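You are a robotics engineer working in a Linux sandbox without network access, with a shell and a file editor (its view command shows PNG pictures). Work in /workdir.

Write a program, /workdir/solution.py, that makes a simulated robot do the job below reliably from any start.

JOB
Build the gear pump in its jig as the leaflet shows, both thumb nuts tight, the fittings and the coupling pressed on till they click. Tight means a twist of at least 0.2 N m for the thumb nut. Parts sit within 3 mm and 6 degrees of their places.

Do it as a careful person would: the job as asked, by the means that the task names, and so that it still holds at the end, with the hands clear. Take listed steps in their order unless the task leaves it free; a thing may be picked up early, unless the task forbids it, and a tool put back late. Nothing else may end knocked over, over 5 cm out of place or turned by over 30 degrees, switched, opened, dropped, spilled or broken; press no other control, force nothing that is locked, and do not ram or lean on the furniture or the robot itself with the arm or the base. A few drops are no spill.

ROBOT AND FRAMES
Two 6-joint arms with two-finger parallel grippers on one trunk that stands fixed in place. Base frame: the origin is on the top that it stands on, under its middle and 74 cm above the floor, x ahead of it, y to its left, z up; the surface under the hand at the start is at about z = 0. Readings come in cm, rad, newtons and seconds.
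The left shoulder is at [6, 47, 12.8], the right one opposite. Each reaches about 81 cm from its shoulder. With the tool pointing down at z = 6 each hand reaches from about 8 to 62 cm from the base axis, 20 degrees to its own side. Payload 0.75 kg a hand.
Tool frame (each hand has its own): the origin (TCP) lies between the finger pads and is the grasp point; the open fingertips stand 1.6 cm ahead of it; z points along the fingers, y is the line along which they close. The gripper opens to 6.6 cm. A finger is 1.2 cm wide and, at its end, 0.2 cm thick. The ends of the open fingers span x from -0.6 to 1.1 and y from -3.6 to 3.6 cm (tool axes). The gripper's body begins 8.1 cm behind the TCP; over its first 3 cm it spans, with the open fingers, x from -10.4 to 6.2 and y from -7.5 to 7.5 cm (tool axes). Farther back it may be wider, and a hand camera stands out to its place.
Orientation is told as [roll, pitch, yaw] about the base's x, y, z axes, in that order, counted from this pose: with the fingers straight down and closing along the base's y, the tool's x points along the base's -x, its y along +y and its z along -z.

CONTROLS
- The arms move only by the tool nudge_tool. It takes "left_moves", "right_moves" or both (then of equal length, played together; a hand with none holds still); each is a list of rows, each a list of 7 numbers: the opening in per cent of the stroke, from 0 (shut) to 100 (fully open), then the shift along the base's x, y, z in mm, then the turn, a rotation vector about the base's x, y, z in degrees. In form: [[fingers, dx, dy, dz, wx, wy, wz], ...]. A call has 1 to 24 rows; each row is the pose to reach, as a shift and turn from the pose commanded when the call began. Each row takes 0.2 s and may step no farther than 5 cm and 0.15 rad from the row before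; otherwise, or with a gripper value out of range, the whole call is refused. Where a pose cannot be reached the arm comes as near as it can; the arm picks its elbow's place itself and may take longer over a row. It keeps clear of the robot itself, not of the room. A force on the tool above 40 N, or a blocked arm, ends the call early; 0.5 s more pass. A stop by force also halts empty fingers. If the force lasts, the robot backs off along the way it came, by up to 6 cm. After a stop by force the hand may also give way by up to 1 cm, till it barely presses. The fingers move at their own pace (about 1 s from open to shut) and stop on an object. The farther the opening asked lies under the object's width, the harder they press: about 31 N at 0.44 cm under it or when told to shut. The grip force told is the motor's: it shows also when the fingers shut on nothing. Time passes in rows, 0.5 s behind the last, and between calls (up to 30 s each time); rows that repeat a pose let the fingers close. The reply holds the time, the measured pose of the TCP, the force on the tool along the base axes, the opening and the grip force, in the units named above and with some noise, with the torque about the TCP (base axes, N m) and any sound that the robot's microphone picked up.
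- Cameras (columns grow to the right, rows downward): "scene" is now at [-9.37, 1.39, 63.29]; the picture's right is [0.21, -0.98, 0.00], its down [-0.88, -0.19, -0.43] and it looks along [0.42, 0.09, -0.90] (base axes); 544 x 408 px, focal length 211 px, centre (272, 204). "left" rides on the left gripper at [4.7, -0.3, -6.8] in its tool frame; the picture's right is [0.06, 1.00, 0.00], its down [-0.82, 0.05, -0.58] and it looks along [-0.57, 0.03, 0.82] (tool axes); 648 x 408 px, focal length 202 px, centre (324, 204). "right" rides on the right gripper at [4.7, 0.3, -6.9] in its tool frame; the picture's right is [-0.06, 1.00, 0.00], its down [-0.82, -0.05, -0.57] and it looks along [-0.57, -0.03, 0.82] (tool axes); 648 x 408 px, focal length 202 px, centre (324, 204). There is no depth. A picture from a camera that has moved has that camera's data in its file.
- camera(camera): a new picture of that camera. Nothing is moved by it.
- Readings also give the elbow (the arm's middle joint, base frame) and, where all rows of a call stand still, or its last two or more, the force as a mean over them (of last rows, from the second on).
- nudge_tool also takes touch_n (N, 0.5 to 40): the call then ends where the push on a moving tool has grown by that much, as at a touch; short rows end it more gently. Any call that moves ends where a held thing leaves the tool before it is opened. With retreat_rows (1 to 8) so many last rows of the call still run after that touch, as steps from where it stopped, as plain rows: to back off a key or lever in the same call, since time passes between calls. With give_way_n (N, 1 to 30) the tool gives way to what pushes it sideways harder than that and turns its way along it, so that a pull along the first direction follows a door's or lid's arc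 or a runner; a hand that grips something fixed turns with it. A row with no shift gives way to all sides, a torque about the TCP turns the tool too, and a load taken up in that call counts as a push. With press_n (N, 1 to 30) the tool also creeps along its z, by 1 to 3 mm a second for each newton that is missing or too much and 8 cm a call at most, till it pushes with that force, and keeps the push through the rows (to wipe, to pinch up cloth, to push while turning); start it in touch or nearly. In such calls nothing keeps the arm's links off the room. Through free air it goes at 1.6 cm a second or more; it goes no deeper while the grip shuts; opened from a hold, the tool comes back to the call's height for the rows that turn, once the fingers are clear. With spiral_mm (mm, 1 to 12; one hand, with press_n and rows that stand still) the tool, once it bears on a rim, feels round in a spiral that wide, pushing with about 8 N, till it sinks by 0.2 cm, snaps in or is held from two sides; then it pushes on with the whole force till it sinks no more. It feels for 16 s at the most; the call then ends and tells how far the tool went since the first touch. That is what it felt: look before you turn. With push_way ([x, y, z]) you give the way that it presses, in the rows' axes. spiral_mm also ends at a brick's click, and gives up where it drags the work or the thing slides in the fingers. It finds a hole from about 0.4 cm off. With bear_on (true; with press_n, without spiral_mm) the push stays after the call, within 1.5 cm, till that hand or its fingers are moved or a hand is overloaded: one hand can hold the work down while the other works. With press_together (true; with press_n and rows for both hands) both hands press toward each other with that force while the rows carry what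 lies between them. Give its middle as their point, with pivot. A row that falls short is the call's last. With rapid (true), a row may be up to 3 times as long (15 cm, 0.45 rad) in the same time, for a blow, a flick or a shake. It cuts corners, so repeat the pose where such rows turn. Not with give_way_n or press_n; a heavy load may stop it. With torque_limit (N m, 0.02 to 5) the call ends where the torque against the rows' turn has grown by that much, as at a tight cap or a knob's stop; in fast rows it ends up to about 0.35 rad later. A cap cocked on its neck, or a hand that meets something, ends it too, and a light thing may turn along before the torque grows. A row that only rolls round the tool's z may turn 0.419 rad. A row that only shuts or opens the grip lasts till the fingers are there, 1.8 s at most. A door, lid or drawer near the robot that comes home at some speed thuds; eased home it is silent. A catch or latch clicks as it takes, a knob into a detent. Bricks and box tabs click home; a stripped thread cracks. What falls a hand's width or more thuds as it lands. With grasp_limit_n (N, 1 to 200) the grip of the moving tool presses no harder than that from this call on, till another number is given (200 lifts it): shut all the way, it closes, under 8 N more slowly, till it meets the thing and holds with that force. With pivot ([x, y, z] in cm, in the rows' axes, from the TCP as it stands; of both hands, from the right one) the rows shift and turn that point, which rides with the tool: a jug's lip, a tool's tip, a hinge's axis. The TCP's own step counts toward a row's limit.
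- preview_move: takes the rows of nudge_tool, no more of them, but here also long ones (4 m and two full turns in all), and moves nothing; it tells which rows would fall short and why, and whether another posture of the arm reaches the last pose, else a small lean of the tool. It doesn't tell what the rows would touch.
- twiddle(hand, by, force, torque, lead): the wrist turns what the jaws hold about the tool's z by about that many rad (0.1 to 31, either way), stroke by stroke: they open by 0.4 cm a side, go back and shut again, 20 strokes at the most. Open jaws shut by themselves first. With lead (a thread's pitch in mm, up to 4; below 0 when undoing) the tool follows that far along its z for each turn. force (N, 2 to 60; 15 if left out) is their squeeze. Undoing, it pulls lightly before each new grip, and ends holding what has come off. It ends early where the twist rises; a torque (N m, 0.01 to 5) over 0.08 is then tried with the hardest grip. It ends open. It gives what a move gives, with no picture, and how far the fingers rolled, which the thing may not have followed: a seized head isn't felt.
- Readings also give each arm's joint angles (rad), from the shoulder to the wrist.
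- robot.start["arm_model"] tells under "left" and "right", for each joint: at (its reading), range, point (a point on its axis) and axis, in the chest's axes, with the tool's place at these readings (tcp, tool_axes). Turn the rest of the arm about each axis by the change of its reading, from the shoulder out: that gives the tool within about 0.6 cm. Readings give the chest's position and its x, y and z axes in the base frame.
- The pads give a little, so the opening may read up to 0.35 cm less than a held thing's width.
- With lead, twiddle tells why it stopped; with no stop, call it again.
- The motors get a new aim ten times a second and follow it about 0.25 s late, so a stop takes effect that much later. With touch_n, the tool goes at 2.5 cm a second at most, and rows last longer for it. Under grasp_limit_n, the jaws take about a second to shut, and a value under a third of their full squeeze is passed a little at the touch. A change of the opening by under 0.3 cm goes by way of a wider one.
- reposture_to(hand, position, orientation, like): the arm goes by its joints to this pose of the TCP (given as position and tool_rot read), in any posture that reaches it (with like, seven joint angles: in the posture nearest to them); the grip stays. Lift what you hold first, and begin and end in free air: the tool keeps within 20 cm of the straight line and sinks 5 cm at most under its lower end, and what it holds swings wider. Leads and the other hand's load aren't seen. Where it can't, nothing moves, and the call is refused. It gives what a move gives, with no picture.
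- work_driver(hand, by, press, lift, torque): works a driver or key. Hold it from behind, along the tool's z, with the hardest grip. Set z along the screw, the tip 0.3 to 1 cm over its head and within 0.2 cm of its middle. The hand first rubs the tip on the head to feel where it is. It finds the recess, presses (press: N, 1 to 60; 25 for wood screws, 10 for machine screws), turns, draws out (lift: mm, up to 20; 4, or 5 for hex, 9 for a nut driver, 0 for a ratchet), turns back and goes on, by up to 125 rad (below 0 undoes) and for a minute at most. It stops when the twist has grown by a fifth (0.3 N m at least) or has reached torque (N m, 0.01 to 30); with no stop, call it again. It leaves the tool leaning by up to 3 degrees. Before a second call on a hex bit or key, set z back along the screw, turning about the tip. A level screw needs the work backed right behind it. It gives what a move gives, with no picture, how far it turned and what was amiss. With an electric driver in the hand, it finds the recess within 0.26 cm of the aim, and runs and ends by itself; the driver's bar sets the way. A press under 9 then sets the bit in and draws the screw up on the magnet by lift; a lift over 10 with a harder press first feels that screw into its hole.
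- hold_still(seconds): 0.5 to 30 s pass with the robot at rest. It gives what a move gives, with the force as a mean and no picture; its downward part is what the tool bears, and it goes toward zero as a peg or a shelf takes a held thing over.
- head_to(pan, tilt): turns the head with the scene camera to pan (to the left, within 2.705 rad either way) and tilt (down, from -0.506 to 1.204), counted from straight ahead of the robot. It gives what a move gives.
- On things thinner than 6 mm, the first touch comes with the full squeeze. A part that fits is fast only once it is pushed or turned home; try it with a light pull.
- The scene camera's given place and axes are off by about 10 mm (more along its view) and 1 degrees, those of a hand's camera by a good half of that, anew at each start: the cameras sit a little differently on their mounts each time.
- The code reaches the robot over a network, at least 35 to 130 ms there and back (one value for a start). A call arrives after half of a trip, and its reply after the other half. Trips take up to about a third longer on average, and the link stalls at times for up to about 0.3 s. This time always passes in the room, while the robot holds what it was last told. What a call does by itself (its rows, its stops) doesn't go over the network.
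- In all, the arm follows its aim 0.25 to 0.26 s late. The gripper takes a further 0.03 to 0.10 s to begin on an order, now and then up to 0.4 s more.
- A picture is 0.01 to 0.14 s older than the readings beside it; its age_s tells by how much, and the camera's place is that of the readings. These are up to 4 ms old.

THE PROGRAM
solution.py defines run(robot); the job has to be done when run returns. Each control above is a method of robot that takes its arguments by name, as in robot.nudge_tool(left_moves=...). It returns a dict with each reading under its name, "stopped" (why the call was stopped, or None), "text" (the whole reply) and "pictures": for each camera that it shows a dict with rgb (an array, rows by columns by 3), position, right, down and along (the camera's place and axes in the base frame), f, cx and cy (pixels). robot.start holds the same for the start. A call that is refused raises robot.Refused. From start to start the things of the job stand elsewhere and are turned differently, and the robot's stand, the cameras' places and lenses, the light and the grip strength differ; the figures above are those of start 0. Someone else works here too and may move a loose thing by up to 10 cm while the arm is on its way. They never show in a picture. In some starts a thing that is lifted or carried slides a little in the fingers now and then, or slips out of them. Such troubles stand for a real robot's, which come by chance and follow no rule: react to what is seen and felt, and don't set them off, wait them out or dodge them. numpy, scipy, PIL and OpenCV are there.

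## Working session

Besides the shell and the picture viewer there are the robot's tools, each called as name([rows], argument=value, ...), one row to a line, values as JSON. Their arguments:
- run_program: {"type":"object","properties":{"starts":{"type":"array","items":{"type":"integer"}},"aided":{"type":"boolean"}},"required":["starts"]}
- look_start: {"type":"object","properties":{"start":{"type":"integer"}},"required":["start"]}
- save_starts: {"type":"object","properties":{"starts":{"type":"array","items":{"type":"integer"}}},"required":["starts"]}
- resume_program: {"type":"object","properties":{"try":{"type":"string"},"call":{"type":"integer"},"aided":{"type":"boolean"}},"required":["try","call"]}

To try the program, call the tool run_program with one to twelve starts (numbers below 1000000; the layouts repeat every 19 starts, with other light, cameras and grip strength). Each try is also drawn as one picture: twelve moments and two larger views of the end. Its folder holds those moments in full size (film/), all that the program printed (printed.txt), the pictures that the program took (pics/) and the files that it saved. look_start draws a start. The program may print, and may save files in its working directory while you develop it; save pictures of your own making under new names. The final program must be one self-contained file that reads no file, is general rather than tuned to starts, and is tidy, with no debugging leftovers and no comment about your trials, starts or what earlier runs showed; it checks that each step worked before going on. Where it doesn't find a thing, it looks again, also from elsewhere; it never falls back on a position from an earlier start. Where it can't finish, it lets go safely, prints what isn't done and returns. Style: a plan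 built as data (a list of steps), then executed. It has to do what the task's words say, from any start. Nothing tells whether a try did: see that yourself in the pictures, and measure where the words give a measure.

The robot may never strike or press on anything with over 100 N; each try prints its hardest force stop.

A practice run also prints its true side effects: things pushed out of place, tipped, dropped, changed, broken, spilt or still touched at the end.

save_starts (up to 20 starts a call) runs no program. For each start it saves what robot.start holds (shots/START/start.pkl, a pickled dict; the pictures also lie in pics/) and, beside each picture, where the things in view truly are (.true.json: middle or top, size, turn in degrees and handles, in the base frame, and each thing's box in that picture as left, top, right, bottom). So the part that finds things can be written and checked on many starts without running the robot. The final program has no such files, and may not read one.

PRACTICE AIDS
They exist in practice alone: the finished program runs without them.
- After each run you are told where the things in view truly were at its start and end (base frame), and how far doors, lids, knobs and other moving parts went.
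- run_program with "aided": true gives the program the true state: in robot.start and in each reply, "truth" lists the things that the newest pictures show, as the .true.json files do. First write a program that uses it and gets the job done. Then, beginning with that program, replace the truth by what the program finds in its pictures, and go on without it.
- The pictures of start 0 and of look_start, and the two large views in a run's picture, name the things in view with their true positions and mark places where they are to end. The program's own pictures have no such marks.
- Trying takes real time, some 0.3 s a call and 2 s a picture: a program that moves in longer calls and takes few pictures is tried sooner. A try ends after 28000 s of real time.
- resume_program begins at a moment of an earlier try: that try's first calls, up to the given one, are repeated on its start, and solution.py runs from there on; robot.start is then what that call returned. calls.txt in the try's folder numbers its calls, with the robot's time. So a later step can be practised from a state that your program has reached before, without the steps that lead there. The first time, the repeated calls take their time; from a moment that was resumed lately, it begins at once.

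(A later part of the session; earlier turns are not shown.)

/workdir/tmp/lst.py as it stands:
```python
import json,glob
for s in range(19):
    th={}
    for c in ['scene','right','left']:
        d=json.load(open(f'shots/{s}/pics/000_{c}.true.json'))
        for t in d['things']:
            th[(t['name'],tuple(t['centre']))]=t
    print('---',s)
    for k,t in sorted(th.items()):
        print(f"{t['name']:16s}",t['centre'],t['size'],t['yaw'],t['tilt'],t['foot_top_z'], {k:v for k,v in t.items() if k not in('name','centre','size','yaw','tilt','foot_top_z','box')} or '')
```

View /workdir/tmp/s0.png

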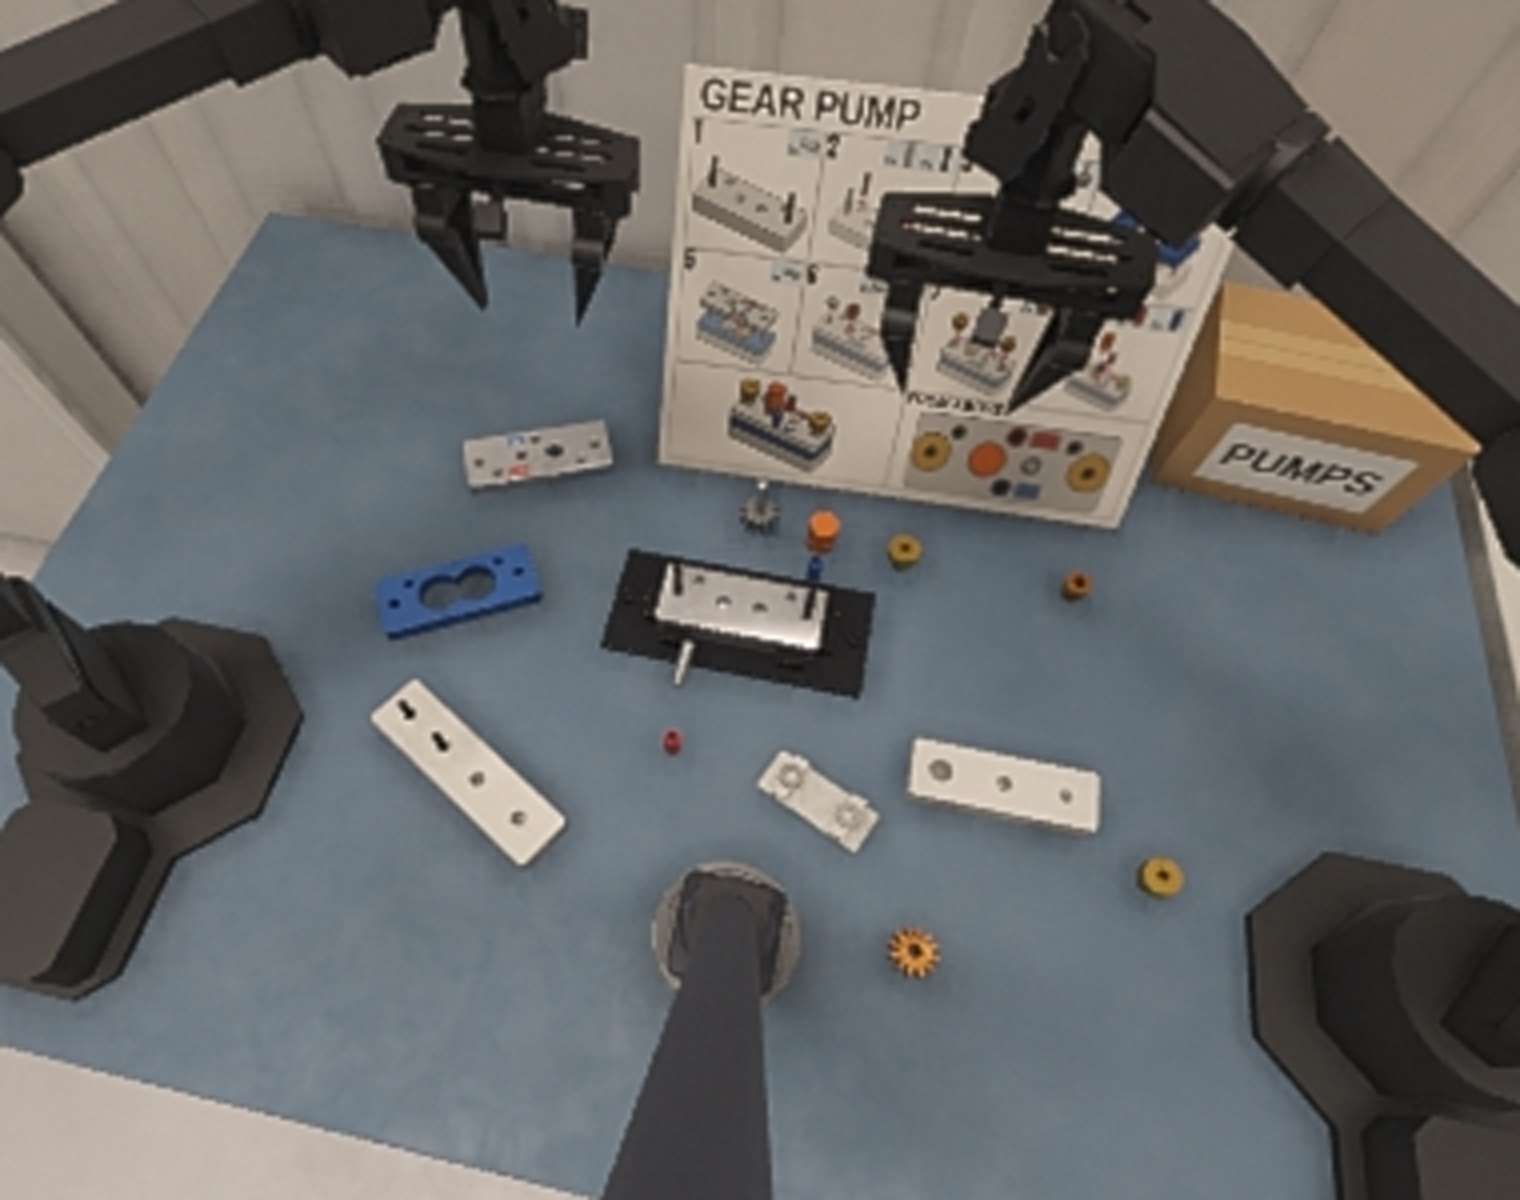

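```bash
cd /workdir; python3 - <<'E'
import pickle,cv2,numpy as np
ims=[]
for s in range(19):
    d=pickle.load(open(f'/workdir/shots/{s}/start.pkl','rb'))
    im=d['pictures']['scene']['rgb'][:,:,::-1]
    im=cv2.resize(im[40:340,70:490],None,fx=1.9,fy=1.9,interpolation=cv2.INTER_CUBIC)
    cv2.putText(im,str(s),(10,40),0,1.3,(0,0,255),3)
    ims.append(im)
ims.append(ims[0]*0)
for k in range(5):
    a=ims[4*k:4*k+4]
    cv2.imwrite(f'tmp/lay{k}.png',np.vstack([np.hstack(a[:2]),np.hstack(a[2:])]))
E
python3 tmp/lst.py | tail -n +126 | awk '{ $1=$1; print }' | sed -e 's/\[[0-9.]*, [0-9.]*, [0-9.]*\] \(-\?[0-9]*\.0 [0-9]* \)/\1/' 
```

```text
idler gear [1.0, 9.5, 0.7] -3.0 0 [0.0, 1.4]
inlet fitting [38.2, -24.4, 1.6] -168.0 0 [0.0, 3.1]
outlet fitting [31.6, -21.4, 1.6] 81.0 0 [0.0, 3.1]
pump base [26.5, -6.0, 3.8] -90.0 0 [0.8, 6.7]
pump cover [36.4, 16.8, 0.6] -120.0 0 [0.0, 1.2]
pump leaflet [54.5, -5.9, 13.3] -87.0 0 [0.0, 26.5]
shaft block [14.2, 11.3, 0.9] -85.0 0 [0.0, 1.8]
small washer [11.4, -12.6, 1.4] -61.0 0 [1.2, 1.5]
small washer [13.9, -17.1, 1.4] -61.0 0 [1.2, 1.5]
thumb nut [19.2, -39.2, 1.2] -169.0 0 [0.0, 2.4]
thumb nut [39.0, -13.3, 1.2] 30.0 0 [0.0, 2.4]
--- 8
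drive coupling [15.3, -21.6, 1.5] -58.0 0 [0.0, 3.0]
drive gear [8.2, 16.2, 3.1] -6.0 0 [0.0, 6.2]
fitting block [26.0, -28.5, 0.9] -90.0 0 [0.0, 1.8]
flanged bush [34.7, -39.7, 1.0] -73.0 0 [0.0, 2.0]
gear housing [34.4, 16.9, 0.8] -85.0 0 [0.0, 1.5]
idler gear [35.9, 30.3, 0.7] 147.0 0 [0.0, 1.4]
inlet fitting [42.0, -19.3, 1.6] 39.0 0 [0.0, 3.1]
outlet fitting [27.6, -18.1, 1.6] -145.0 0 [0.0, 3.1]
pump base [36.5, -6.0, 3.8] -90.0 0 [0.8, 6.7]
pump cover [42.9, 18.4, 0.6] -94.0 0 [0.0, 1.2]
pump leaflet [62.7, -8.5, 13.3] -84.0 0 [0.0, 26.5]
ribbed rest [23.7, -10.5, 0.6] -89.0 0 [0.0, 1.2]
shaft block [25.2, 20.4, 0.9] -81.0 0 [0.0, 1.8]
thumb nut [26.3, 1.8, 1.2] 7.0 0 [0.0, 2.4]
thumb nut [45.3, -31.2, 1.2] 61.0 0 [0.0, 2.4]
--- 9
dowel [24.8, 21.7, 2.3] -101.0 0 [0.5, 4.1]
dowel [25.6, 25.6, 2.3] -101.0 0 [0.5, 4.1]
drive coupling [50.0, -11.0, 1.5] -13.0 0 [0.0, 3.0]
drive gear [5.4, 13.8, 3.1] 27.0 0 [0.0, 6.2]
flanged bush [28.1, 0.9, 1.0] -75.0 0 [0.0, 2.0]
gear housing [35.7, 17.9, 0.8] -94.0 0 [0.0, 1.5]
idler axle [50.8, 2.0, 1.9] 15.0 0 [0.0, 3.8]
idler gear [19.5, 3.9, 0.7] 153.0 0 [0.0, 1.4]
inlet fitting [42.7, -36.3, 1.6] -91.0 0 [0.0, 3.1]
outlet fitting [40.7, -20.7, 1.6] -164.0 0 [0.0, 3.1]
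pump base [36.5, -6.0, 3.8] -90.0 0 [0.8, 6.7]
pump cover [52.2, 20.4, 0.6] -176.0 0 [0.0, 1.2]
ribbed rest [22.0, -9.2, 0.6] -67.0 0 [0.0, 1.2]
small washer [23.1, -11.6, 1.4] -67.0 0 [1.2, 1.5]
thumb nut [11.1, -27.7, 1.2] -143.0 0 [0.0, 2.4]
thumb nut [45.5, -22.0, 1.2] 51.0 0 [0.0, 2.4]
--- 10
drive coupling [23.0, -32.6, 1.5] 158.0 0 [0.0, 3.0]
drive gear [39.9, -4.6, 3.1] 125.0 0 [0.0, 6.2]
flanged bush [28.9, -25.5, 1.0] -28.0 0 [0.0, 2.0]
gear housing [25.3, 15.1, 0.8] 87.0 0 [0.0, 1.5]
idler axle [16.6, 5.3, 1.9] -93.0 0 [0.0, 3.8]
idler gear [8.5, 1.9, 0.7] 117.0 0 [0.0, 1.4]
inlet fitting [23.5, 4.1, 2.4] -33.0 0 [0.8, 3.9]
outlet fitting [32.3, -9.3, 1.6] -90.0 0 [0.0, 3.1]
pump base [26.5, -6.0, 3.8] -90.0 0 [0.8, 6.7]
pump cover [36.8, 14.4, 0.6] 92.0 0 [0.0, 1.2]
pump leaflet [55.4, -6.8, 13.3] -87.0 0 [0.0, 26.5]
ribbed rest [14.5, -8.9, 0.6] -96.0 0 [0.0, 1.2]
small washer [14.2, -11.5, 1.4] -96.0 0 [1.2, 1.5]
small washer [14.7, -6.3, 1.4] -96.0 0 [1.2, 1.5]
thumb nut [0.8, -32.4, 1.2] 57.0 0 [0.0, 2.4]
thumb nut [8.1, -26.6, 1.2] -158.0 0 [0.0, 2.4]
--- 11
dowel [23.4, 20.9, 2.3] -85.0 0 [0.5, 4.1]
dowel [23.7, 16.9, 2.3] -85.0 0 [0.5, 4.1]
drive coupling [35.6, -37.8, 1.5] -19.0 0 [0.0, 3.0]
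drive gear [14.7, 17.3, 3.1] 17.0 0 [0.0, 6.2]
flanged bush [19.3, 1.6, 1.0] -15.0 0 [0.0, 2.0]
gear housing [37.9, 33.5, 0.8] -123.0 0 [0.0, 1.5]
idler axle [23.7, 31.2, 1.9] 77.0 0 [0.0, 3.8]
idler gear [26.8, 1.4, 0.7] -51.0 0 [0.0, 1.4]
inlet fitting [48.3, -25.4, 1.6] 135.0 0 [0.0, 3.1]
outlet fitting [36.3, -23.2, 1.6] 47.0 0 [0.0, 3.1]
pump base [36.5, -6.0, 3.8] -90.0 0 [0.8, 6.7]
pump cover [48.5, 1.3, 0.6] 101.0 0 [0.0, 1.2]
small washer [26.8, -8.0, 1.4] -81.0 0 [1.2, 1.5]
small washer [27.6, -13.2, 1.4] -81.0 0 [1.2, 1.5]
thumb nut [42.7, -17.1, 1.2] -31.0 0 [0.0, 2.4]
thumb nut [50.5, -13.7, 1.2] 127.0 0 [0.0, 2.4]
--- 12
dowel [26.0, 21.1, 2.3] -90.0 0 [0.5, 4.1]
dowel [26.0, 25.1, 2.3] -90.0 0 [0.5, 4.1]
drive coupling [33.9, -31.2, 1.5] 161.0 0 [0.0, 3.0]
drive gear [31.8, 16.7, 3.1] 153.0 0 [0.0, 6.2]
flanged bush [36.1, 7.5, 1.0] 15.0 0 [0.0, 2.0]
gear housing [11.8, 10.0, 0.8] 29.0 0 [0.0, 1.5]
idler axle [24.5, -5.7, 1.9] -148.0 0 [0.0, 3.8]
idler gear [49.1, -4.7, 0.7] 47.0 0 [0.0, 1.4]
outlet fitting [25.1, 3.0, 1.6] -18.0 0 [0.0, 3.1]
pump base [36.5, -6.0, 3.8] -90.0 0 [0.8, 6.7]
pump cover [39.3, 21.7, 0.6] -87.0 0 [0.0, 1.2]
ribbed rest [27.1, -15.1, 0.6] -91.0 0 [0.0, 1.2]
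small washer [27.1, -17.7, 1.4] -91.0 0 [1.2, 1.5]
small washer [27.2, -12.5, 1.4] -91.0 0 [1.2, 1.5]
thumb nut [42.9, -15.6, 1.2] -132.0 0 [0.0, 2.4]
thumb nut [47.7, -25.4, 1.2] 54.0 0 [0.0, 2.4]
--- 13
dowel [18.9, 27.8, 2.3] -104.0 0 [0.5, 4.1]
drive coupling [40.5, -25.6, 1.5] 12.0 0 [0.0, 3.0]
drive gear [20.0, 12.3, 3.1] -18.0 0 [0.0, 6.2]
fitting block [16.0, -18.5, 0.9] -90.0 0 [0.0, 1.8]
flanged bush [5.1, -27.2, 1.0] 123.0 0 [0.0, 2.0]
gear housing [27.0, 41.1, 0.8] 3.0 0 [0.0, 1.5]
idler axle [18.0, 4.7, 1.9] 154.0 0 [0.0, 3.8]
idler gear [4.5, 24.3, 0.7] 35.0 0 [0.0, 1.4]
outlet fitting [29.8, -12.3, 1.6] -98.0 0 [0.0, 3.1]
pump base [26.5, 4.0, 3.8] -90.0 0 [0.8, 6.7]
pump cover [31.9, 29.1, 0.6] -96.0 0 [0.0, 1.2]
ribbed rest [11.8, -4.2, 0.6] -66.0 0 [0.0, 1.2]
small washer [10.7, -1.8, 1.4] -66.0 0 [1.2, 1.5]
small washer [12.9, -6.6, 1.4] -66.0 0 [1.2, 1.5]
thumb nut [28.9, -28.5, 1.2] -86.0 0 [0.0, 2.4]
thumb nut [33.3, 3.2, 1.2] 29.0 0 [0.0, 2.4]
--- 14
drive coupling [29.3, -24.2, 1.5] -146.0 0 [0.0, 3.0]
drive gear [32.4, 6.4, 3.1] -1.0 0 [0.0, 6.2]
flanged bush [38.2, -31.7, 1.0] -140.0 0 [0.0, 2.0]
gear housing [25.5, 20.1, 0.8] -102.0 0 [0.0, 1.5]
idler axle [11.1, -18.5, 1.9] -17.0 0 [0.0, 3.8]
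idler gear [18.0, -1.6, 0.7] 139.0 0 [0.0, 1.4]
inlet fitting [37.7, -22.7, 1.6] 141.0 0 [0.0, 3.1]
outlet fitting [-2.1, -12.1, 1.6] 27.0 0 [0.0, 3.1]
pump base [26.5, -6.0, 3.8] -90.0 0 [0.8, 6.7]
pump cover [38.2, 21.8, 0.6] 101.0 0 [0.0, 1.2]
pump leaflet [53.9, -9.4, 13.3] -95.0 0 [0.0, 26.5]
ribbed rest [15.0, -10.0, 0.6] -90.0 0 [0.0, 1.2]
small washer [15.0, -12.6, 1.4] -90.0 0 [1.2, 1.5]
small washer [15.0, -7.4, 1.4] -90.0 0 [1.2, 1.5]
thumb nut [8.2, -33.6, 1.2] -124.0 0 [0.0, 2.4]
thumb nut [15.5, -17.8, 1.2] 90.0 0 [0.0, 2.4]
--- 15
dowel [26.1, 15.4, 2.3] -108.0 0 [0.5, 4.1]
dowel [27.4, 19.1, 2.3] -108.0 0 [0.5, 4.1]
drive coupling [38.6, -34.1, 1.5] 162.0 0 [0.0, 3.0]
drive gear [46.0, -1.0, 3.1] 109.0 0 [0.0, 6.2]
flanged bush [32.3, -32.8, 1.0] -90.0 0 [0.0, 2.0]
gear housing [34.9, 18.9, 0.8] -87.0 0 [0.0, 1.5]
idler axle [48.6, 6.2, 1.9] -175.0 0 [0.0, 3.8]
idler gear [44.8, -7.8, 0.7] 141.0 0 [0.0, 1.4]
inlet fitting [48.3, -18.1, 1.6] 50.0 0 [0.0, 3.1]
outlet fitting [9.7, -26.9, 1.6] 74.0 0 [0.0, 3.1]
pump cover [46.9, 25.0, 0.6] 170.0 0 [0.0, 1.2]
shaft block [25.3, 12.9, 0.9] -108.0 0 [0.0, 1.8]
small washer [19.2, -12.6, 1.4] -106.0 0 [1.2, 1.5]
small washer [20.7, -7.6, 1.4] -106.0 0 [1.2, 1.5]
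thumb nut [13.0, -6.0, 1.2] 168.0 0 [0.0, 2.4]
thumb nut [43.5, -20.2, 1.2] -174.0 0 [0.0, 2.4]
--- 16
drive coupling [34.4, -0.7, 1.5] 37.0 0 [0.0, 3.0]
drive gear [30.6, 32.3, 3.1] -155.0 0 [0.0, 6.2]
flanged bush [23.1, -20.8, 1.0] -24.0 0 [0.0, 2.0]
gear housing [25.4, 19.3, 0.8] -91.0 0 [0.0, 1.5]
idler axle [12.6, 35.6, 1.9] 56.0 0 [0.0, 3.8]
idler gear [6.8, 11.8, 0.7] -101.0 0 [0.0, 1.4]
inlet fitting [17.0, 1.8, 1.6] 84.0 0 [0.0, 3.1]
outlet fitting [26.9, -37.4, 1.6] 104.0 0 [0.0, 3.1]
pump base [26.5, -6.0, 3.8] -90.0 0 [0.8, 6.7]
pump cover [35.4, 14.3, 0.6] -121.0 0 [0.0, 1.2]
pump leaflet [52.9, -10.4, 13.3] -91.0 0 [0.0, 26.5]
shaft block [16.7, 18.4, 0.9] -96.0 0 [0.0, 1.8]
small washer [13.0, -10.7, 1.4] -91.0 0 [1.2, 1.5]
small washer [13.0, -5.5, 1.4] -91.0 0 [1.2, 1.5]
thumb nut [9.0, -26.1, 1.2] 140.0 0 [0.0, 2.4]
thumb nut [28.7, -23.3, 1.2] -146.0 0 [0.0, 2.4]
--- 17
drive coupling [33.0, -21.7, 1.5] 100.0 0 [0.0, 3.0]
drive gear [18.7, -22.6, 3.1] -12.0 0 [0.0, 6.2]
flanged bush [27.3, -40.3, 1.0] -73.0 0 [0.0, 2.0]
gear housing [36.5, 20.3, 0.8] 79.0 0 [0.0, 1.5]
idler axle [29.0, -2.5, 1.9] -28.0 0 [0.0, 3.8]
idler gear [39.3, -22.3, 0.7] -129.0 0 [0.0, 1.4]
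inlet fitting [45.2, -1.1, 1.6] 70.0 0 [0.0, 3.1]
outlet fitting [37.7, -36.4, 1.6] 151.0 0 [0.0, 3.1]
pump base [36.5, -6.0, 3.8] -90.0 0 [0.8, 6.7]
pump cover [47.4, 13.5, 0.6] 74.0 0 [0.0, 1.2]
ribbed rest [23.7, -9.8, 0.6] -90.0 0 [0.0, 1.2]
shaft block [16.3, 5.9, 0.9] -65.0 0 [0.0, 1.8]
small washer [23.7, -12.4, 1.4] -90.0 0 [1.2, 1.5]
small washer [23.7, -7.2, 1.4] -90.0 0 [1.2, 1.5]
thumb nut [49.3, 2.7, 1.2] 165.0 0 [0.0, 2.4]
thumb nut [49.5, -17.5, 1.2] -114.0 0 [0.0, 2.4]
--- 18
drive coupling [33.1, -30.3, 1.5] -92.0 0 [0.0, 3.0]
drive gear [46.8, 5.5, 3.1] 18.0 0 [0.0, 6.2]
flanged bush [34.5, 7.7, 1.0] 89.0 0 [0.0, 2.0]
gear housing [37.9, 19.8, 0.8] -97.0 0 [0.0, 1.5]
idler axle [17.3, 4.6, 1.9] -154.0 0 [0.0, 3.8]
idler gear [46.8, -4.4, 0.7] -43.0 0 [0.0, 1.4]
inlet fitting [49.3, -33.0, 1.6] -165.0 0 [0.0, 3.1]
outlet fitting [37.4, -36.6, 1.6] 80.0 0 [0.0, 3.1]
pump base [36.5, -6.0, 3.8] -90.0 0 [0.8, 6.7]
pump cover [46.5, 17.4, 0.6] -87.0 0 [0.0, 1.2]
ribbed rest [22.5, 0.7, 0.6] -95.0 0 [0.0, 1.2]
shaft block [18.0, 16.1, 0.9] -92.0 0 [0.0, 1.8]
small washer [22.3, -1.9, 1.4] -95.0 0 [1.2, 1.5]
small washer [22.8, 3.3, 1.4] -95.0 0 [1.2, 1.5]
thumb nut [18.3, -18.9, 1.2] -143.0 0 [0.0, 2.4]
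thumb nut [44.2, -21.8, 1.2] -149.0 0 [0.0, 2.4]
```

View /workdir/tmp/lay0.png

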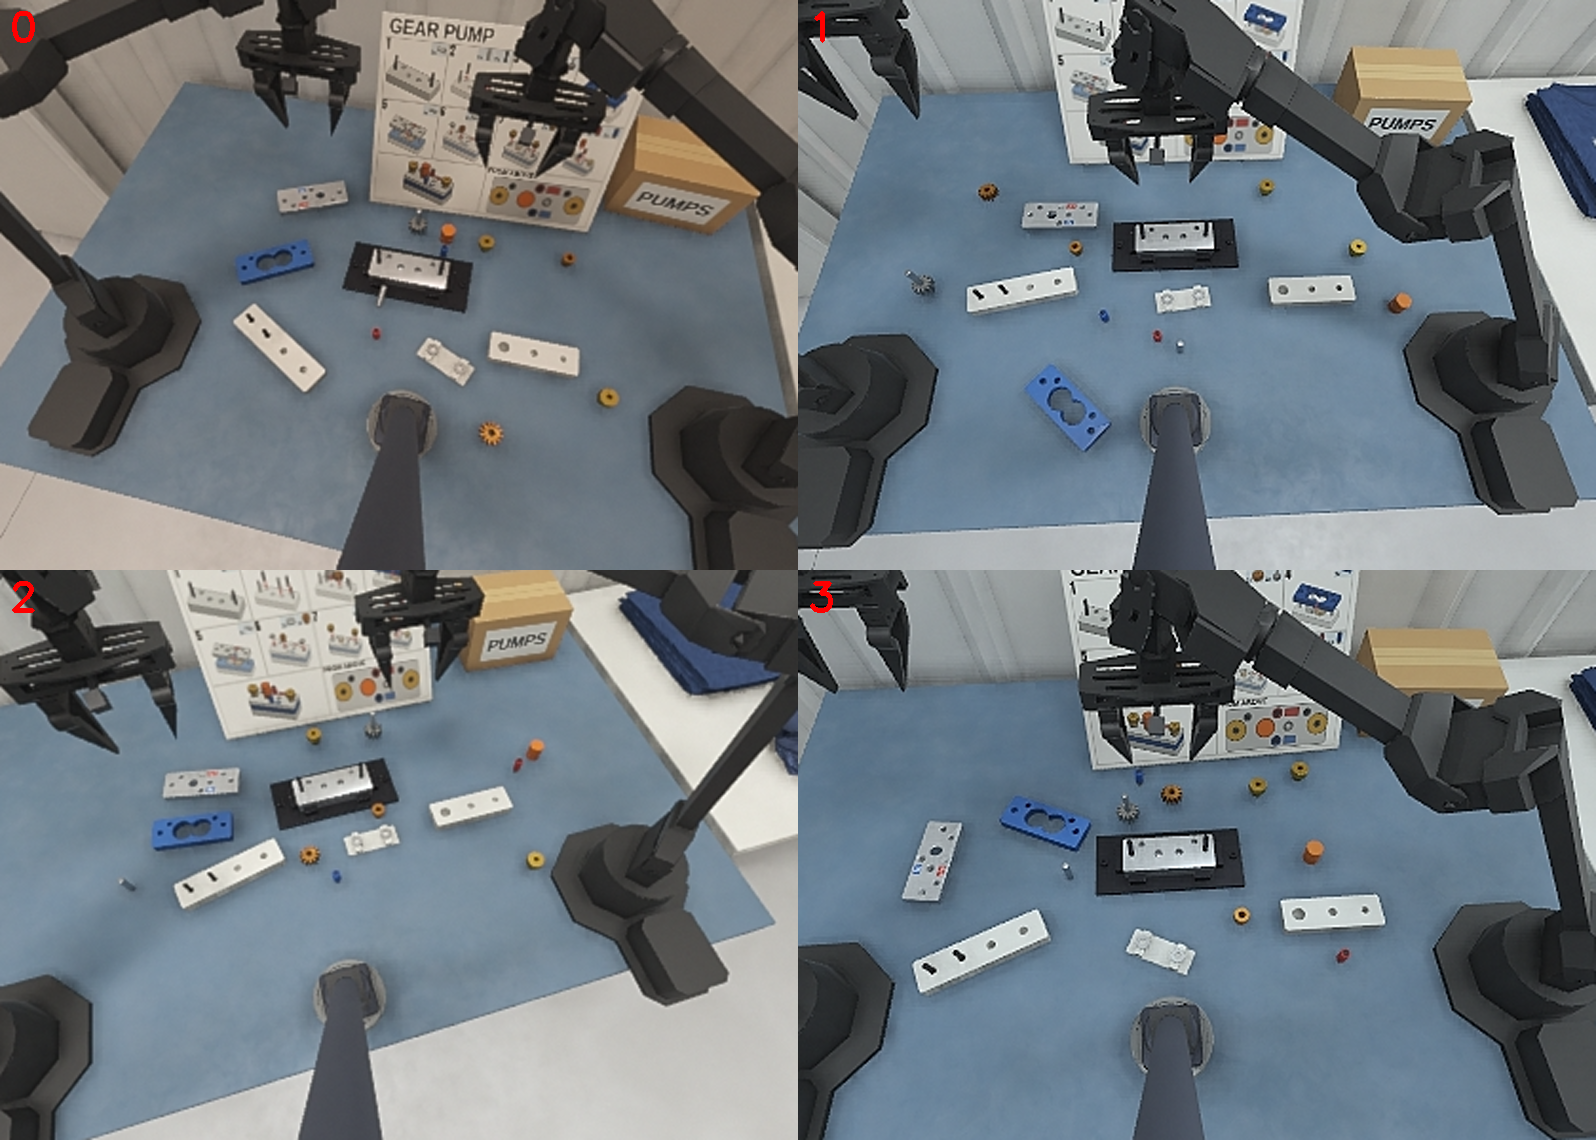

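View /workdir/tmp/lay1.png

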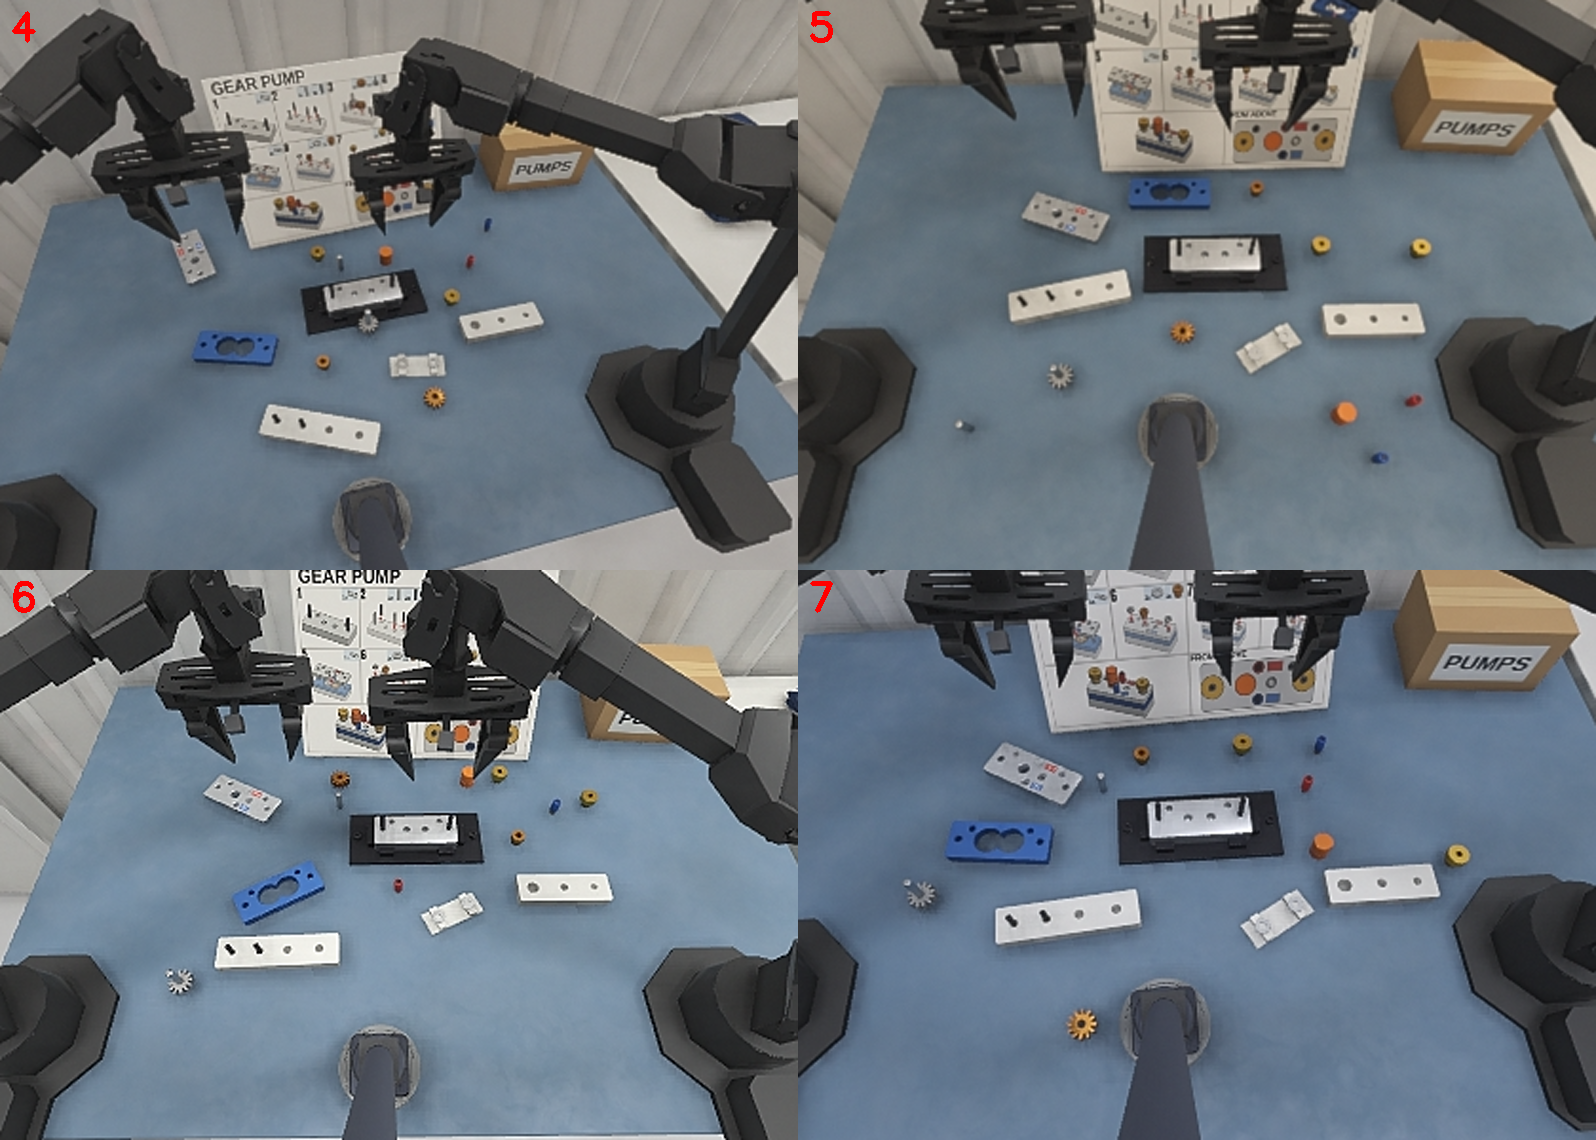

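```bash
cd /workdir; cat > solution.py <<'E'
import numpy as np, os, sys, time, pickle
from scipy.spatial.transform import Rotation as Ro
R0=np.diag([-1.,1,-1])
def rot(rpy): return Ro.from_euler('xyz',rpy).as_matrix()@R0
def run(robot):
    print(os.getcwd(), sys.version, os.path.exists('/workdir/tmp'), [a for a in dir(robot)])
    last=robot.start
    print(last.get('truth'))
    cmd={h:[np.array(last[h+'_position']),rot(last[h+'_tool_rot'])] for h in('left','right')}
    def go(h,p,R,g=100):
        p=np.array(p,float)
        d=p-cmd[h][0]; w=Ro.from_matrix(R@cmd[h][1].T).as_rotvec()
        n=int(max(2,np.ceil(np.linalg.norm(d)/3),np.ceil(np.linalg.norm(w)/0.12)))
        rows=[[g,*(d*10*k/n),*np.degrees(w*k/n)] for k in range(1,n+1)]
        r=robot.nudge_tool(**{h+'_moves':[[float(x) for x in q] for q in rows]})
        cmd[h]=[p,R]
        print('cmd',p);print(r['text'], list(r['pictures']), [k for k in r])
        return r
    for y in (-19,-9,2):
        for z,x in ((22,43),(15,40),(8,37)):
            go('right',[x,y,z],rot([0,-0.75,0]))
            r=robot.camera(camera='right')
    print(r['text'], [k for k in r])
    go('right',[34,-20,22],rot([0,0,0]))
    r=robot.preview_move(right_moves=[[100,-300,100,-180,0,0,0],[100,-300,100,-180,0,0,90],[100,300,500,-180,0,0,90]])
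    print(r)
E
```

```text
(no output)
```

run_program(starts=[0], aided=true)

```text
start 0: the program ran to its end; ended at 17 s after 20 calls; force stops 0; side effects: none; picture: runs/003_start0/film.png
truly, at the start (base frame, cm): idler axle middle [21.0, 7.7, 1.4], turned -87.0 degrees; drive gear middle [36.7, 4.3, 3.1], turned -93.0 degrees; idler gear middle [2.2, -13.2, 0.7], turned -126.0 degrees; gear housing middle [23.9, 28.2, 0.8], turned -60.0 degrees; pump cover middle [39.7, 25.8, 0.6], turned 114.0 degrees; flanged bush middle [35.5, -23.6, 1.0], turned 72.0 degrees; inlet fitting middle [31.4, -1.4, 2.4], turned 0.0 degrees; thumb nut middle [11.1, -29.9, 1.2], turned -27.0 degrees; thumb nut middle [35.5, -8.7, 1.2], turned -40.0 degrees; drive coupling middle [36.1, -1.5, 1.5], turned 149.0 degrees; pump leaflet middle [51.9, -5.9, 13.3], turned -88.0 degrees; pump base middle [26.5, 4.0, 3.8], turned -90.0 degrees; fitting block middle [16.0, -18.5, 0.9], turned -90.0 degrees; ribbed rest middle [12.2, -4.9, 0.6], turned -115.0 degrees; shaft block middle [8.4, 22.1, 0.9], turned -120.0 degrees; pump carton middle [55.5, -41.0, 5.5], turned -95.0 degrees
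truly, at the end (base frame, cm): idler axle middle [21.0, 7.7, 1.4], turned -87.0 degrees; drive gear middle [32.8, -0.4, 1.4], turned -11.0 degrees; idler gear middle [2.2, -13.2, 0.7], turned -126.0 degrees; gear housing middle [23.9, 28.2, 0.8], turned -60.0 degrees; pump cover middle [39.7, 25.8, 0.6], turned 114.0 degrees; flanged bush middle [35.5, -23.6, 1.0], turned 72.0 degrees; inlet fitting middle [31.4, -1.4, 2.4], turned 0.0 degrees; thumb nut middle [11.1, -29.9, 1.2], turned -27.0 degrees; thumb nut middle [35.5, -8.7, 1.2], turned -40.0 degrees; drive coupling middle [36.1, -1.5, 1.5], turned 149.0 degrees; pump leaflet middle [51.9, -5.9, 13.3], turned -88.0 degrees; fitting block middle [16.0, -18.5, 0.9], turned -90.0 degrees; pump base middle [26.5, 4.0, 3.8], turned -90.0 degrees; ribbed rest middle [12.2, -4.9, 0.6], turned -115.0 degrees; pump carton middle [55.5, -41.0, 5.5], turned -95.0 degrees; shaft block middle [8.4, 22.1, 0.9], turned -120.0 degrees
st axes', 'head pan, tilt', 'truth', 'pictures']
{'stopped': None, 'text': 'right hand would fall short: row 3 (row 3: the arm is stretched; short by 40.7 cm and 0.0 rad; no clear posture reaches the last pose from here)', 'right hand would fall short': 'row 3 (row 3: the arm is stretched; short by 40.7 cm and 0.0 rad; no clear posture reaches the last pose from here)', 'truth': [{'name': 'idler axle', 'centre': [21.0, 7.7, 1.4], 'size': [1.0, 1.0, 3.8], 'yaw': -87.0, 'tilt': 54, 'foot_top_z': [-0.2, 3.1]}, {'name': 'drive gear', 'centre': [32.8, -0.4, 1.4], 'size': [3.5, 3.5, 6.2], 'yaw': -11.0, 'tilt': 109, 'foot_top_z': [-1.2, 4.1]}, {'name': 'idler gear', 'centre': [2.2, -13.2, 0.7], 'size': [3.5, 3.5, 1.4], 'yaw': -126.0, 'tilt': 0, 'foot_top_z': [0.0, 1.4]}, {'name': 'gear housing', 'centre':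 [23.9, 28.2, 0.8], 'size': [13.4, 5.4, 1.5], 'yaw': -60.0, 'tilt': 0, 'foot_top_z': [0.0, 1.5]}, {'name': 'pump cover', 'centre': [39.7, 25.8, 0.6], 'size': [13.4, 5.4, 1.2], 'yaw': 114.0, 'tilt': 0, 'foot_top_z': [0.0, 1.2]}, {'name': 'flanged bush', 'centre': [35.5, -23.6, 1.0], 'size': [2.2, 2.2, 2.0], 'yaw': 72.0, 'tilt': 0, 'foot_top_z': [0.0, 2.0]}, {'name': 'inlet fitting', 'centre': [31.4, -1.4, 2.4], 'size': [1.3, 1.3, 3.1], 'yaw': 0.0, 'tilt': 0, 'foot_top_z': [0.8, 3.9]}, {'name': 'thumb nut', 'centre': [11.1, -29.9, 1.2], 'size': [2.7, 2.7, 2.4], 'yaw': -27.0, 'tilt': 0, 'foot_top_z': [0.0, 2.4]}, {'name': 'thumb nut', 'centre': [35.5, -8.7, 1.2], 'size': [2.7, 2.7, 2.4], 'yaw': -40.0, 'tilt': 0, 'foot_top_z': [0.0, 2.4]}, {'name': 'drive coupling', 'centre': [36.1, -1.5, 1.5], 'size': [2.5, 2.5, 3.0], 'yaw': 149.0, 'tilt': 0, 'foot_top_z': [0.0, 3.0]}, {'name': 'pump leaflet', 'centre': [51.9, -5.9, 13.3], 'size': [42.0, 19.3, 26.5], 'yaw': -88.0, 'tilt': 0, 'foot_top_z': [0.0, 26.5]}, {'name': 'fitting block', 'centre': [16.0, -18.5, 0.9], 'size': [14.0, 4.6, 1.8], 'yaw': -90.0, 'tilt': 0, 'foot_top_z': [0.0, 1.8]}, {'name': 'pump base', 'centre': [26.5, 4.0, 3.8], 'size': [13.4, 5.4, 5.9], 'yaw': -90.0, 'tilt': 0, 'foot_top_z': [0.8, 6.7]}, {'name': 'ribbed rest', 'centre': [12.2, -4.9, 0.6], 'size': [9.0, 3.6, 1.2], 'yaw': -115.0, 'tilt': 0, 'foot_top_z': [0.0, 1.2]}, {'name': 'pump carton', 'centre': [55.5, -41.0, 5.5], 'size': [20.0, 14.0, 11.0], 'yaw': -95.0, 'tilt': 0, 'foot_top_z': [0.0, 11.0]}, {'name': 'shaft block', 'centre': [8.4, 22.1, 0.9], 'size': [17.6, 4.6, 1.8], 'yaw': -120.0, 'tilt': 0, 'foot_top_z': [0.0, 1.8]}], 'pictures': {}}
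```

```bash
cd /workdir; ls runs/003_start0 runs/003_start0/*/ | head -80; cut -c1-400 runs/003_start0/printed.txt | head -75; cat runs/003_start0/calls.txt | cut -c1-200 | head
```

```text
runs/003_start0:
calls.txt
film
film.png
pics
printed.txt
solution.py

runs/003_start0/film/:
00_0s.png
01_0s.png
02_7s.png
03_7s.png
04_7s.png
05_7s.png
06_13s.png
07_13s.png
08_13s.png
09_13s.png
10_17s.png
11_17s.png

runs/003_start0/pics/:
000_left.json
000_left.png
000_right.json
000_right.png
000_scene.json
000_scene.png
002_right.json
002_right.png
004_right.json
004_right.png
006_right.json
006_right.png
009_right.json
009_right.png
011_right.json
011_right.png
013_right.json
013_right.png
015_right.json
015_right.png
018_right.json
018_right.png
020_right.json
020_right.png
/workdir/runs/003_start0 3.13.15 (main, Aug  5 2026, 12:25:43) [GCC 15.3.0] True ['Refused', '__class__', '__delattr__', '__dict__', '__dir__', '__doc__', '__eq__', '__firstlineno__', '__format__', '__ge__', '__getattr__', '__getattribute__', '__getstate__', '__gt__', '__hash__', '__init__', '__init_subclass__', '__le__', '__lt__', '__module__', '__ne__', '__new__', '__reduce__', '__reduce_ex__', 
[{'name': 'idler axle', 'centre': [21.0, 7.7, 1.4], 'size': [1.0, 1.0, 3.8], 'yaw': -87.0, 'tilt': 54, 'foot_top_z': [-0.2, 3.1]}, {'name': 'drive gear', 'centre': [36.7, 4.3, 3.1], 'size': [3.5, 3.5, 6.2], 'yaw': -93.0, 'tilt': 0, 'foot_top_z': [0.0, 6.2]}, {'name': 'idler gear', 'centre': [2.2, -13.2, 0.7], 'size': [3.5, 3.5, 1.4], 'yaw': -126.0, 'tilt': 0, 'foot_top_z': [0.0, 1.4]}, {'name': 'g
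cmd [ 43. -19.  22.]
t: 2.0
left_position: [36.07, 21.17, 22.43]
left_tool_rot: [0.007, 0.011, -0.001]
left_wrist_force: [0.0, -0.5, -1.0]
left_ft_torque: [0.02, -0.02, 0.08]
left_gripper_width: 6.61
left_finger_force: 0.2
left_joint angles: [0.709, 0.134, 0.0, 1.414, 0.003, 1.607, 0.707]
left_elbow: [13.49, 40.21, 41.47]
right_position: [43.06, -18.67, 21.55]
right_tool_rot: [-0.021, -0.726, 0.026]
right_wrist_force: [7.4, 9.2, 1.5]
right_ft_torque: [-0.07, 0.12, -0.09]
right_gripper_width: 6.6
right_finger_force: 0.0
right_joint angles: [0.873, 0.056, 0.0, 1.714, -0.665, 0.972, 1.126]
right_elbow: [11.1, -40.88, 42.4]
right joints allow a turn about the tool's z of: [1.92, -4.189]
chest position: [-0.01, 0.01, 12.8]
chest axes: [[1.0, 0.0, 0.0], [0.0, 1.0, 0.0], [0.0, 0.0, 1.0]]
head pan, tilt: [0.208, 1.126] [] ['stopped', 'text', 't', 'left_position', 'left_tool_rot', 'left_wrist_force', 'left_ft_torque', 'left_gripper_width', 'left_finger_force', 'left_joint angles', 'left_elbow', 'right_position', 'right_tool_rot', 'right_wrist_force', 'right_ft_torque', 'right_gripper_width', 'right_finger_force', 'right_joint angles', 'right_elbow', "right joints allow a turn about 
cmd [ 40. -19.  15.]
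t: 3.3
left_position: [36.07, 21.17, 22.43]
left_tool_rot: [0.007, 0.011, -0.001]
left_wrist_force: [-0.3, 1.0, -1.0]
left_ft_torque: [0.01, -0.06, -0.01]
left_gripper_width: 6.61
left_finger_force: 0.0
left_joint angles: [0.709, 0.134, 0.0, 1.414, 0.003, 1.607, 0.707]
left_elbow: [13.49, 40.21, 41.47]
right_position: [40.14, -19.23, 15.15]
right_tool_rot: [-0.007, -0.742, 0.01]
right_wrist_force: [4.9, 5.1, 1.4]
right_ft_torque: [-0.12, 0.09, -0.16]
right_gripper_width: 6.6
right_finger_force: 0.0
right_joint angles: [0.932, 0.047, 0.0, 1.957, -0.826, 0.829, 1.405]
right_elbow: [10.02, -41.13, 42.39]
right joints allow a turn about the tool's z of: [1.571, -4.363]
chest position: [-0.01, 0.01, 12.8]
chest axes: [[1.0, 0.0, 0.0], [0.0, 1.0, 0.0], [0.0, 0.0, 1.0]]
head pan, tilt: [0.208, 1.126] [] ['stopped', 'text', 't', 'left_position', 'left_tool_rot', 'left_wrist_force', 'left_ft_torque', 'left_gripper_width', 'left_finger_force', 'left_joint angles', 'left_elbow', 'right_position', 'right_tool_rot', 'right_wrist_force', 'right_ft_torque', 'right_gripper_width', 'right_finger_force', 'right_joint angles', 'right_elbow', "right joints allow a turn about 
cmd [ 37. -19.   8.]
t: 4.6
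left_position: [36.08, 21.17, 22.43]
left_tool_rot: [0.007, 0.011, -0.001]
left_wrist_force: [-1.3, 0.1, -0.7]
left_ft_torque: [0.04, -0.05, 0.02]
left_gripper_width: 6.61
left_finger_force: 0.1
left_joint angles: [0.709, 0.134, 0.0, 1.414, 0.003, 1.607, 0.707]
left_elbow: [13.49, 40.21, 41.47]
right_position: [37.22, -19.37, 9.35]
right_tool_rot: [0.021, -0.759, -0.012]
right_wrist_force: [0.1, 1.0, 4.0]
right_ft_torque: [-0.13, 0.03, -0.19]
right_gripper_width: 6.6
right_finger_force: 0.0
right_joint angles: [1.004, 0.091, 0.0, 2.135, -1.031, 0.731, 1.744]
right_elbow: [10.52, -39.82, 42.26]
right joints allow a turn about the tool's z of: [1.222, -4.712]
chest position: [-0.01, 0.01, 12.8]
chest axes: [[1.0, 0.0, 0.0], [0.0, 1.0, 0.0], [0.0, 0.0, 1.0]]
head pan, tilt: [0.208, 1.126] [] ['stopped', 'text', 't', 'left_position', 'left_tool_rot', 'left_wrist_force', 'left_ft_torque', 'left_gripper_width', 'left_finger_force', 'left_joint angles', 'left_elbow', 'right_position', 'right_tool_rot', 'right_wrist_force', 'right_ft_torque', 'right_gripper_width', 'right_finger_force', 'right_joint angles', 'right_elbow', "right joints allow a turn about 
cmd [43. -9. 22.]
t: 6.7
left_position: [36.08, 21.18, 22.43]
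left_tool_rot: [0.007, 0.011, -0.001]
left_wrist_force: [-0.1, -0.2, 0.1]
left_ft_torque: [0.04, -0.06, 0.03]
left_gripper_width: 6.61
1 2.0 s nudge_tool
2 2.1 s camera
3 3.3 s nudge_tool
4 3.4 s camera
5 4.6 s nudge_tool
6 4.7 s camera
7 6.7 s nudge_tool
8 6.8 s camera
9 8.0 s nudge_tool
10 8.0 s camera
```

View /workdir/runs/003_start0/film.png

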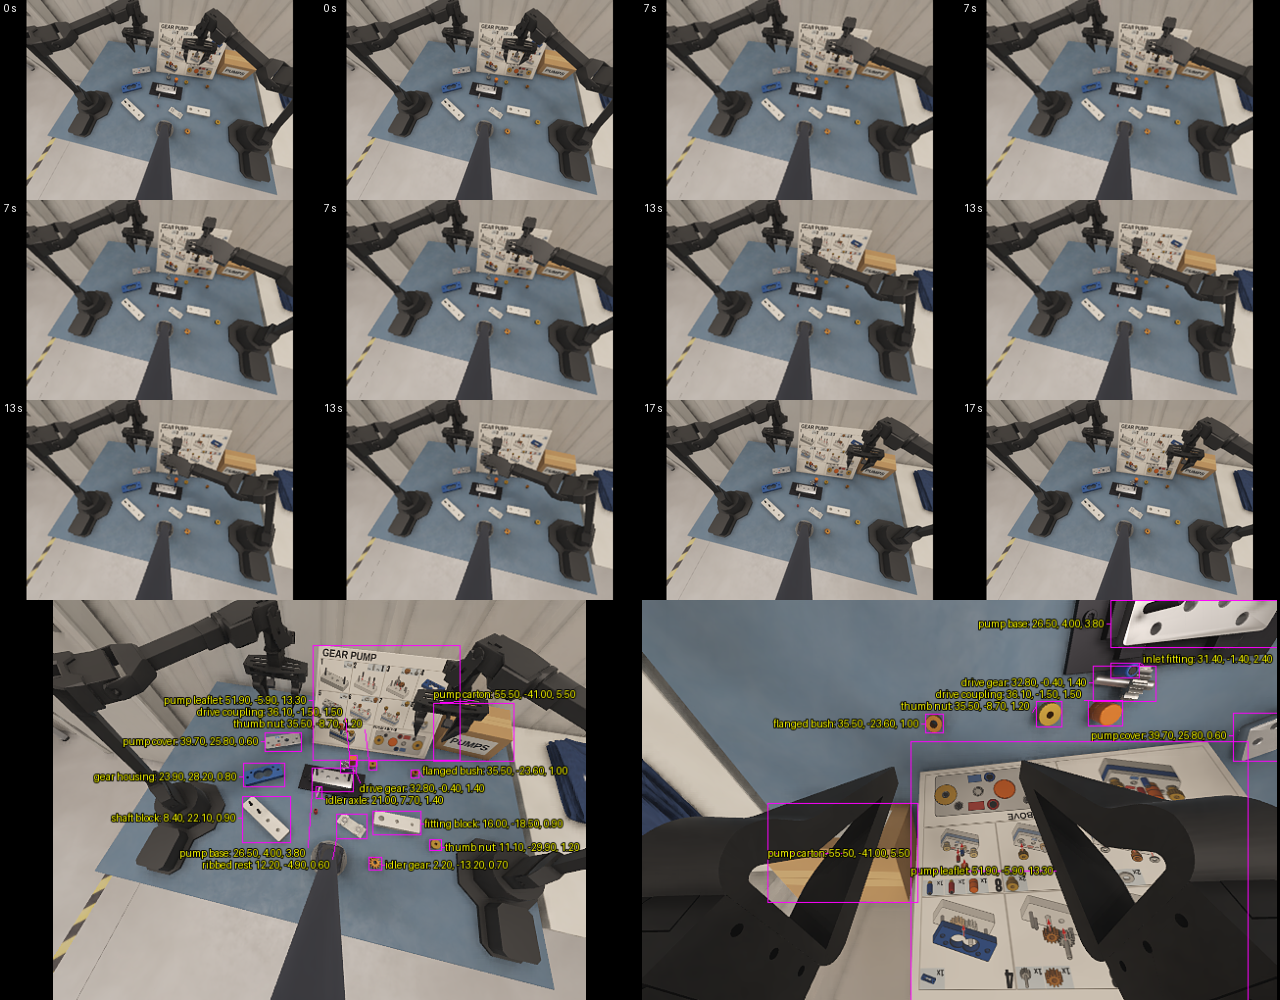

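```bash
cd /workdir; python3 - <<'E'
import cv2,numpy as np
ims=[cv2.imread(f'runs/003_start0/pics/{k:03d}_right.png')[::-1,::-1] for k in (15,9,2,18,11,4,20,13,6)]
cv2.imwrite('tmp/a.png',np.vstack([np.hstack(ims[3*i:3*i+3]) for i in range(3)]))
E
```

```text
(no output)
```

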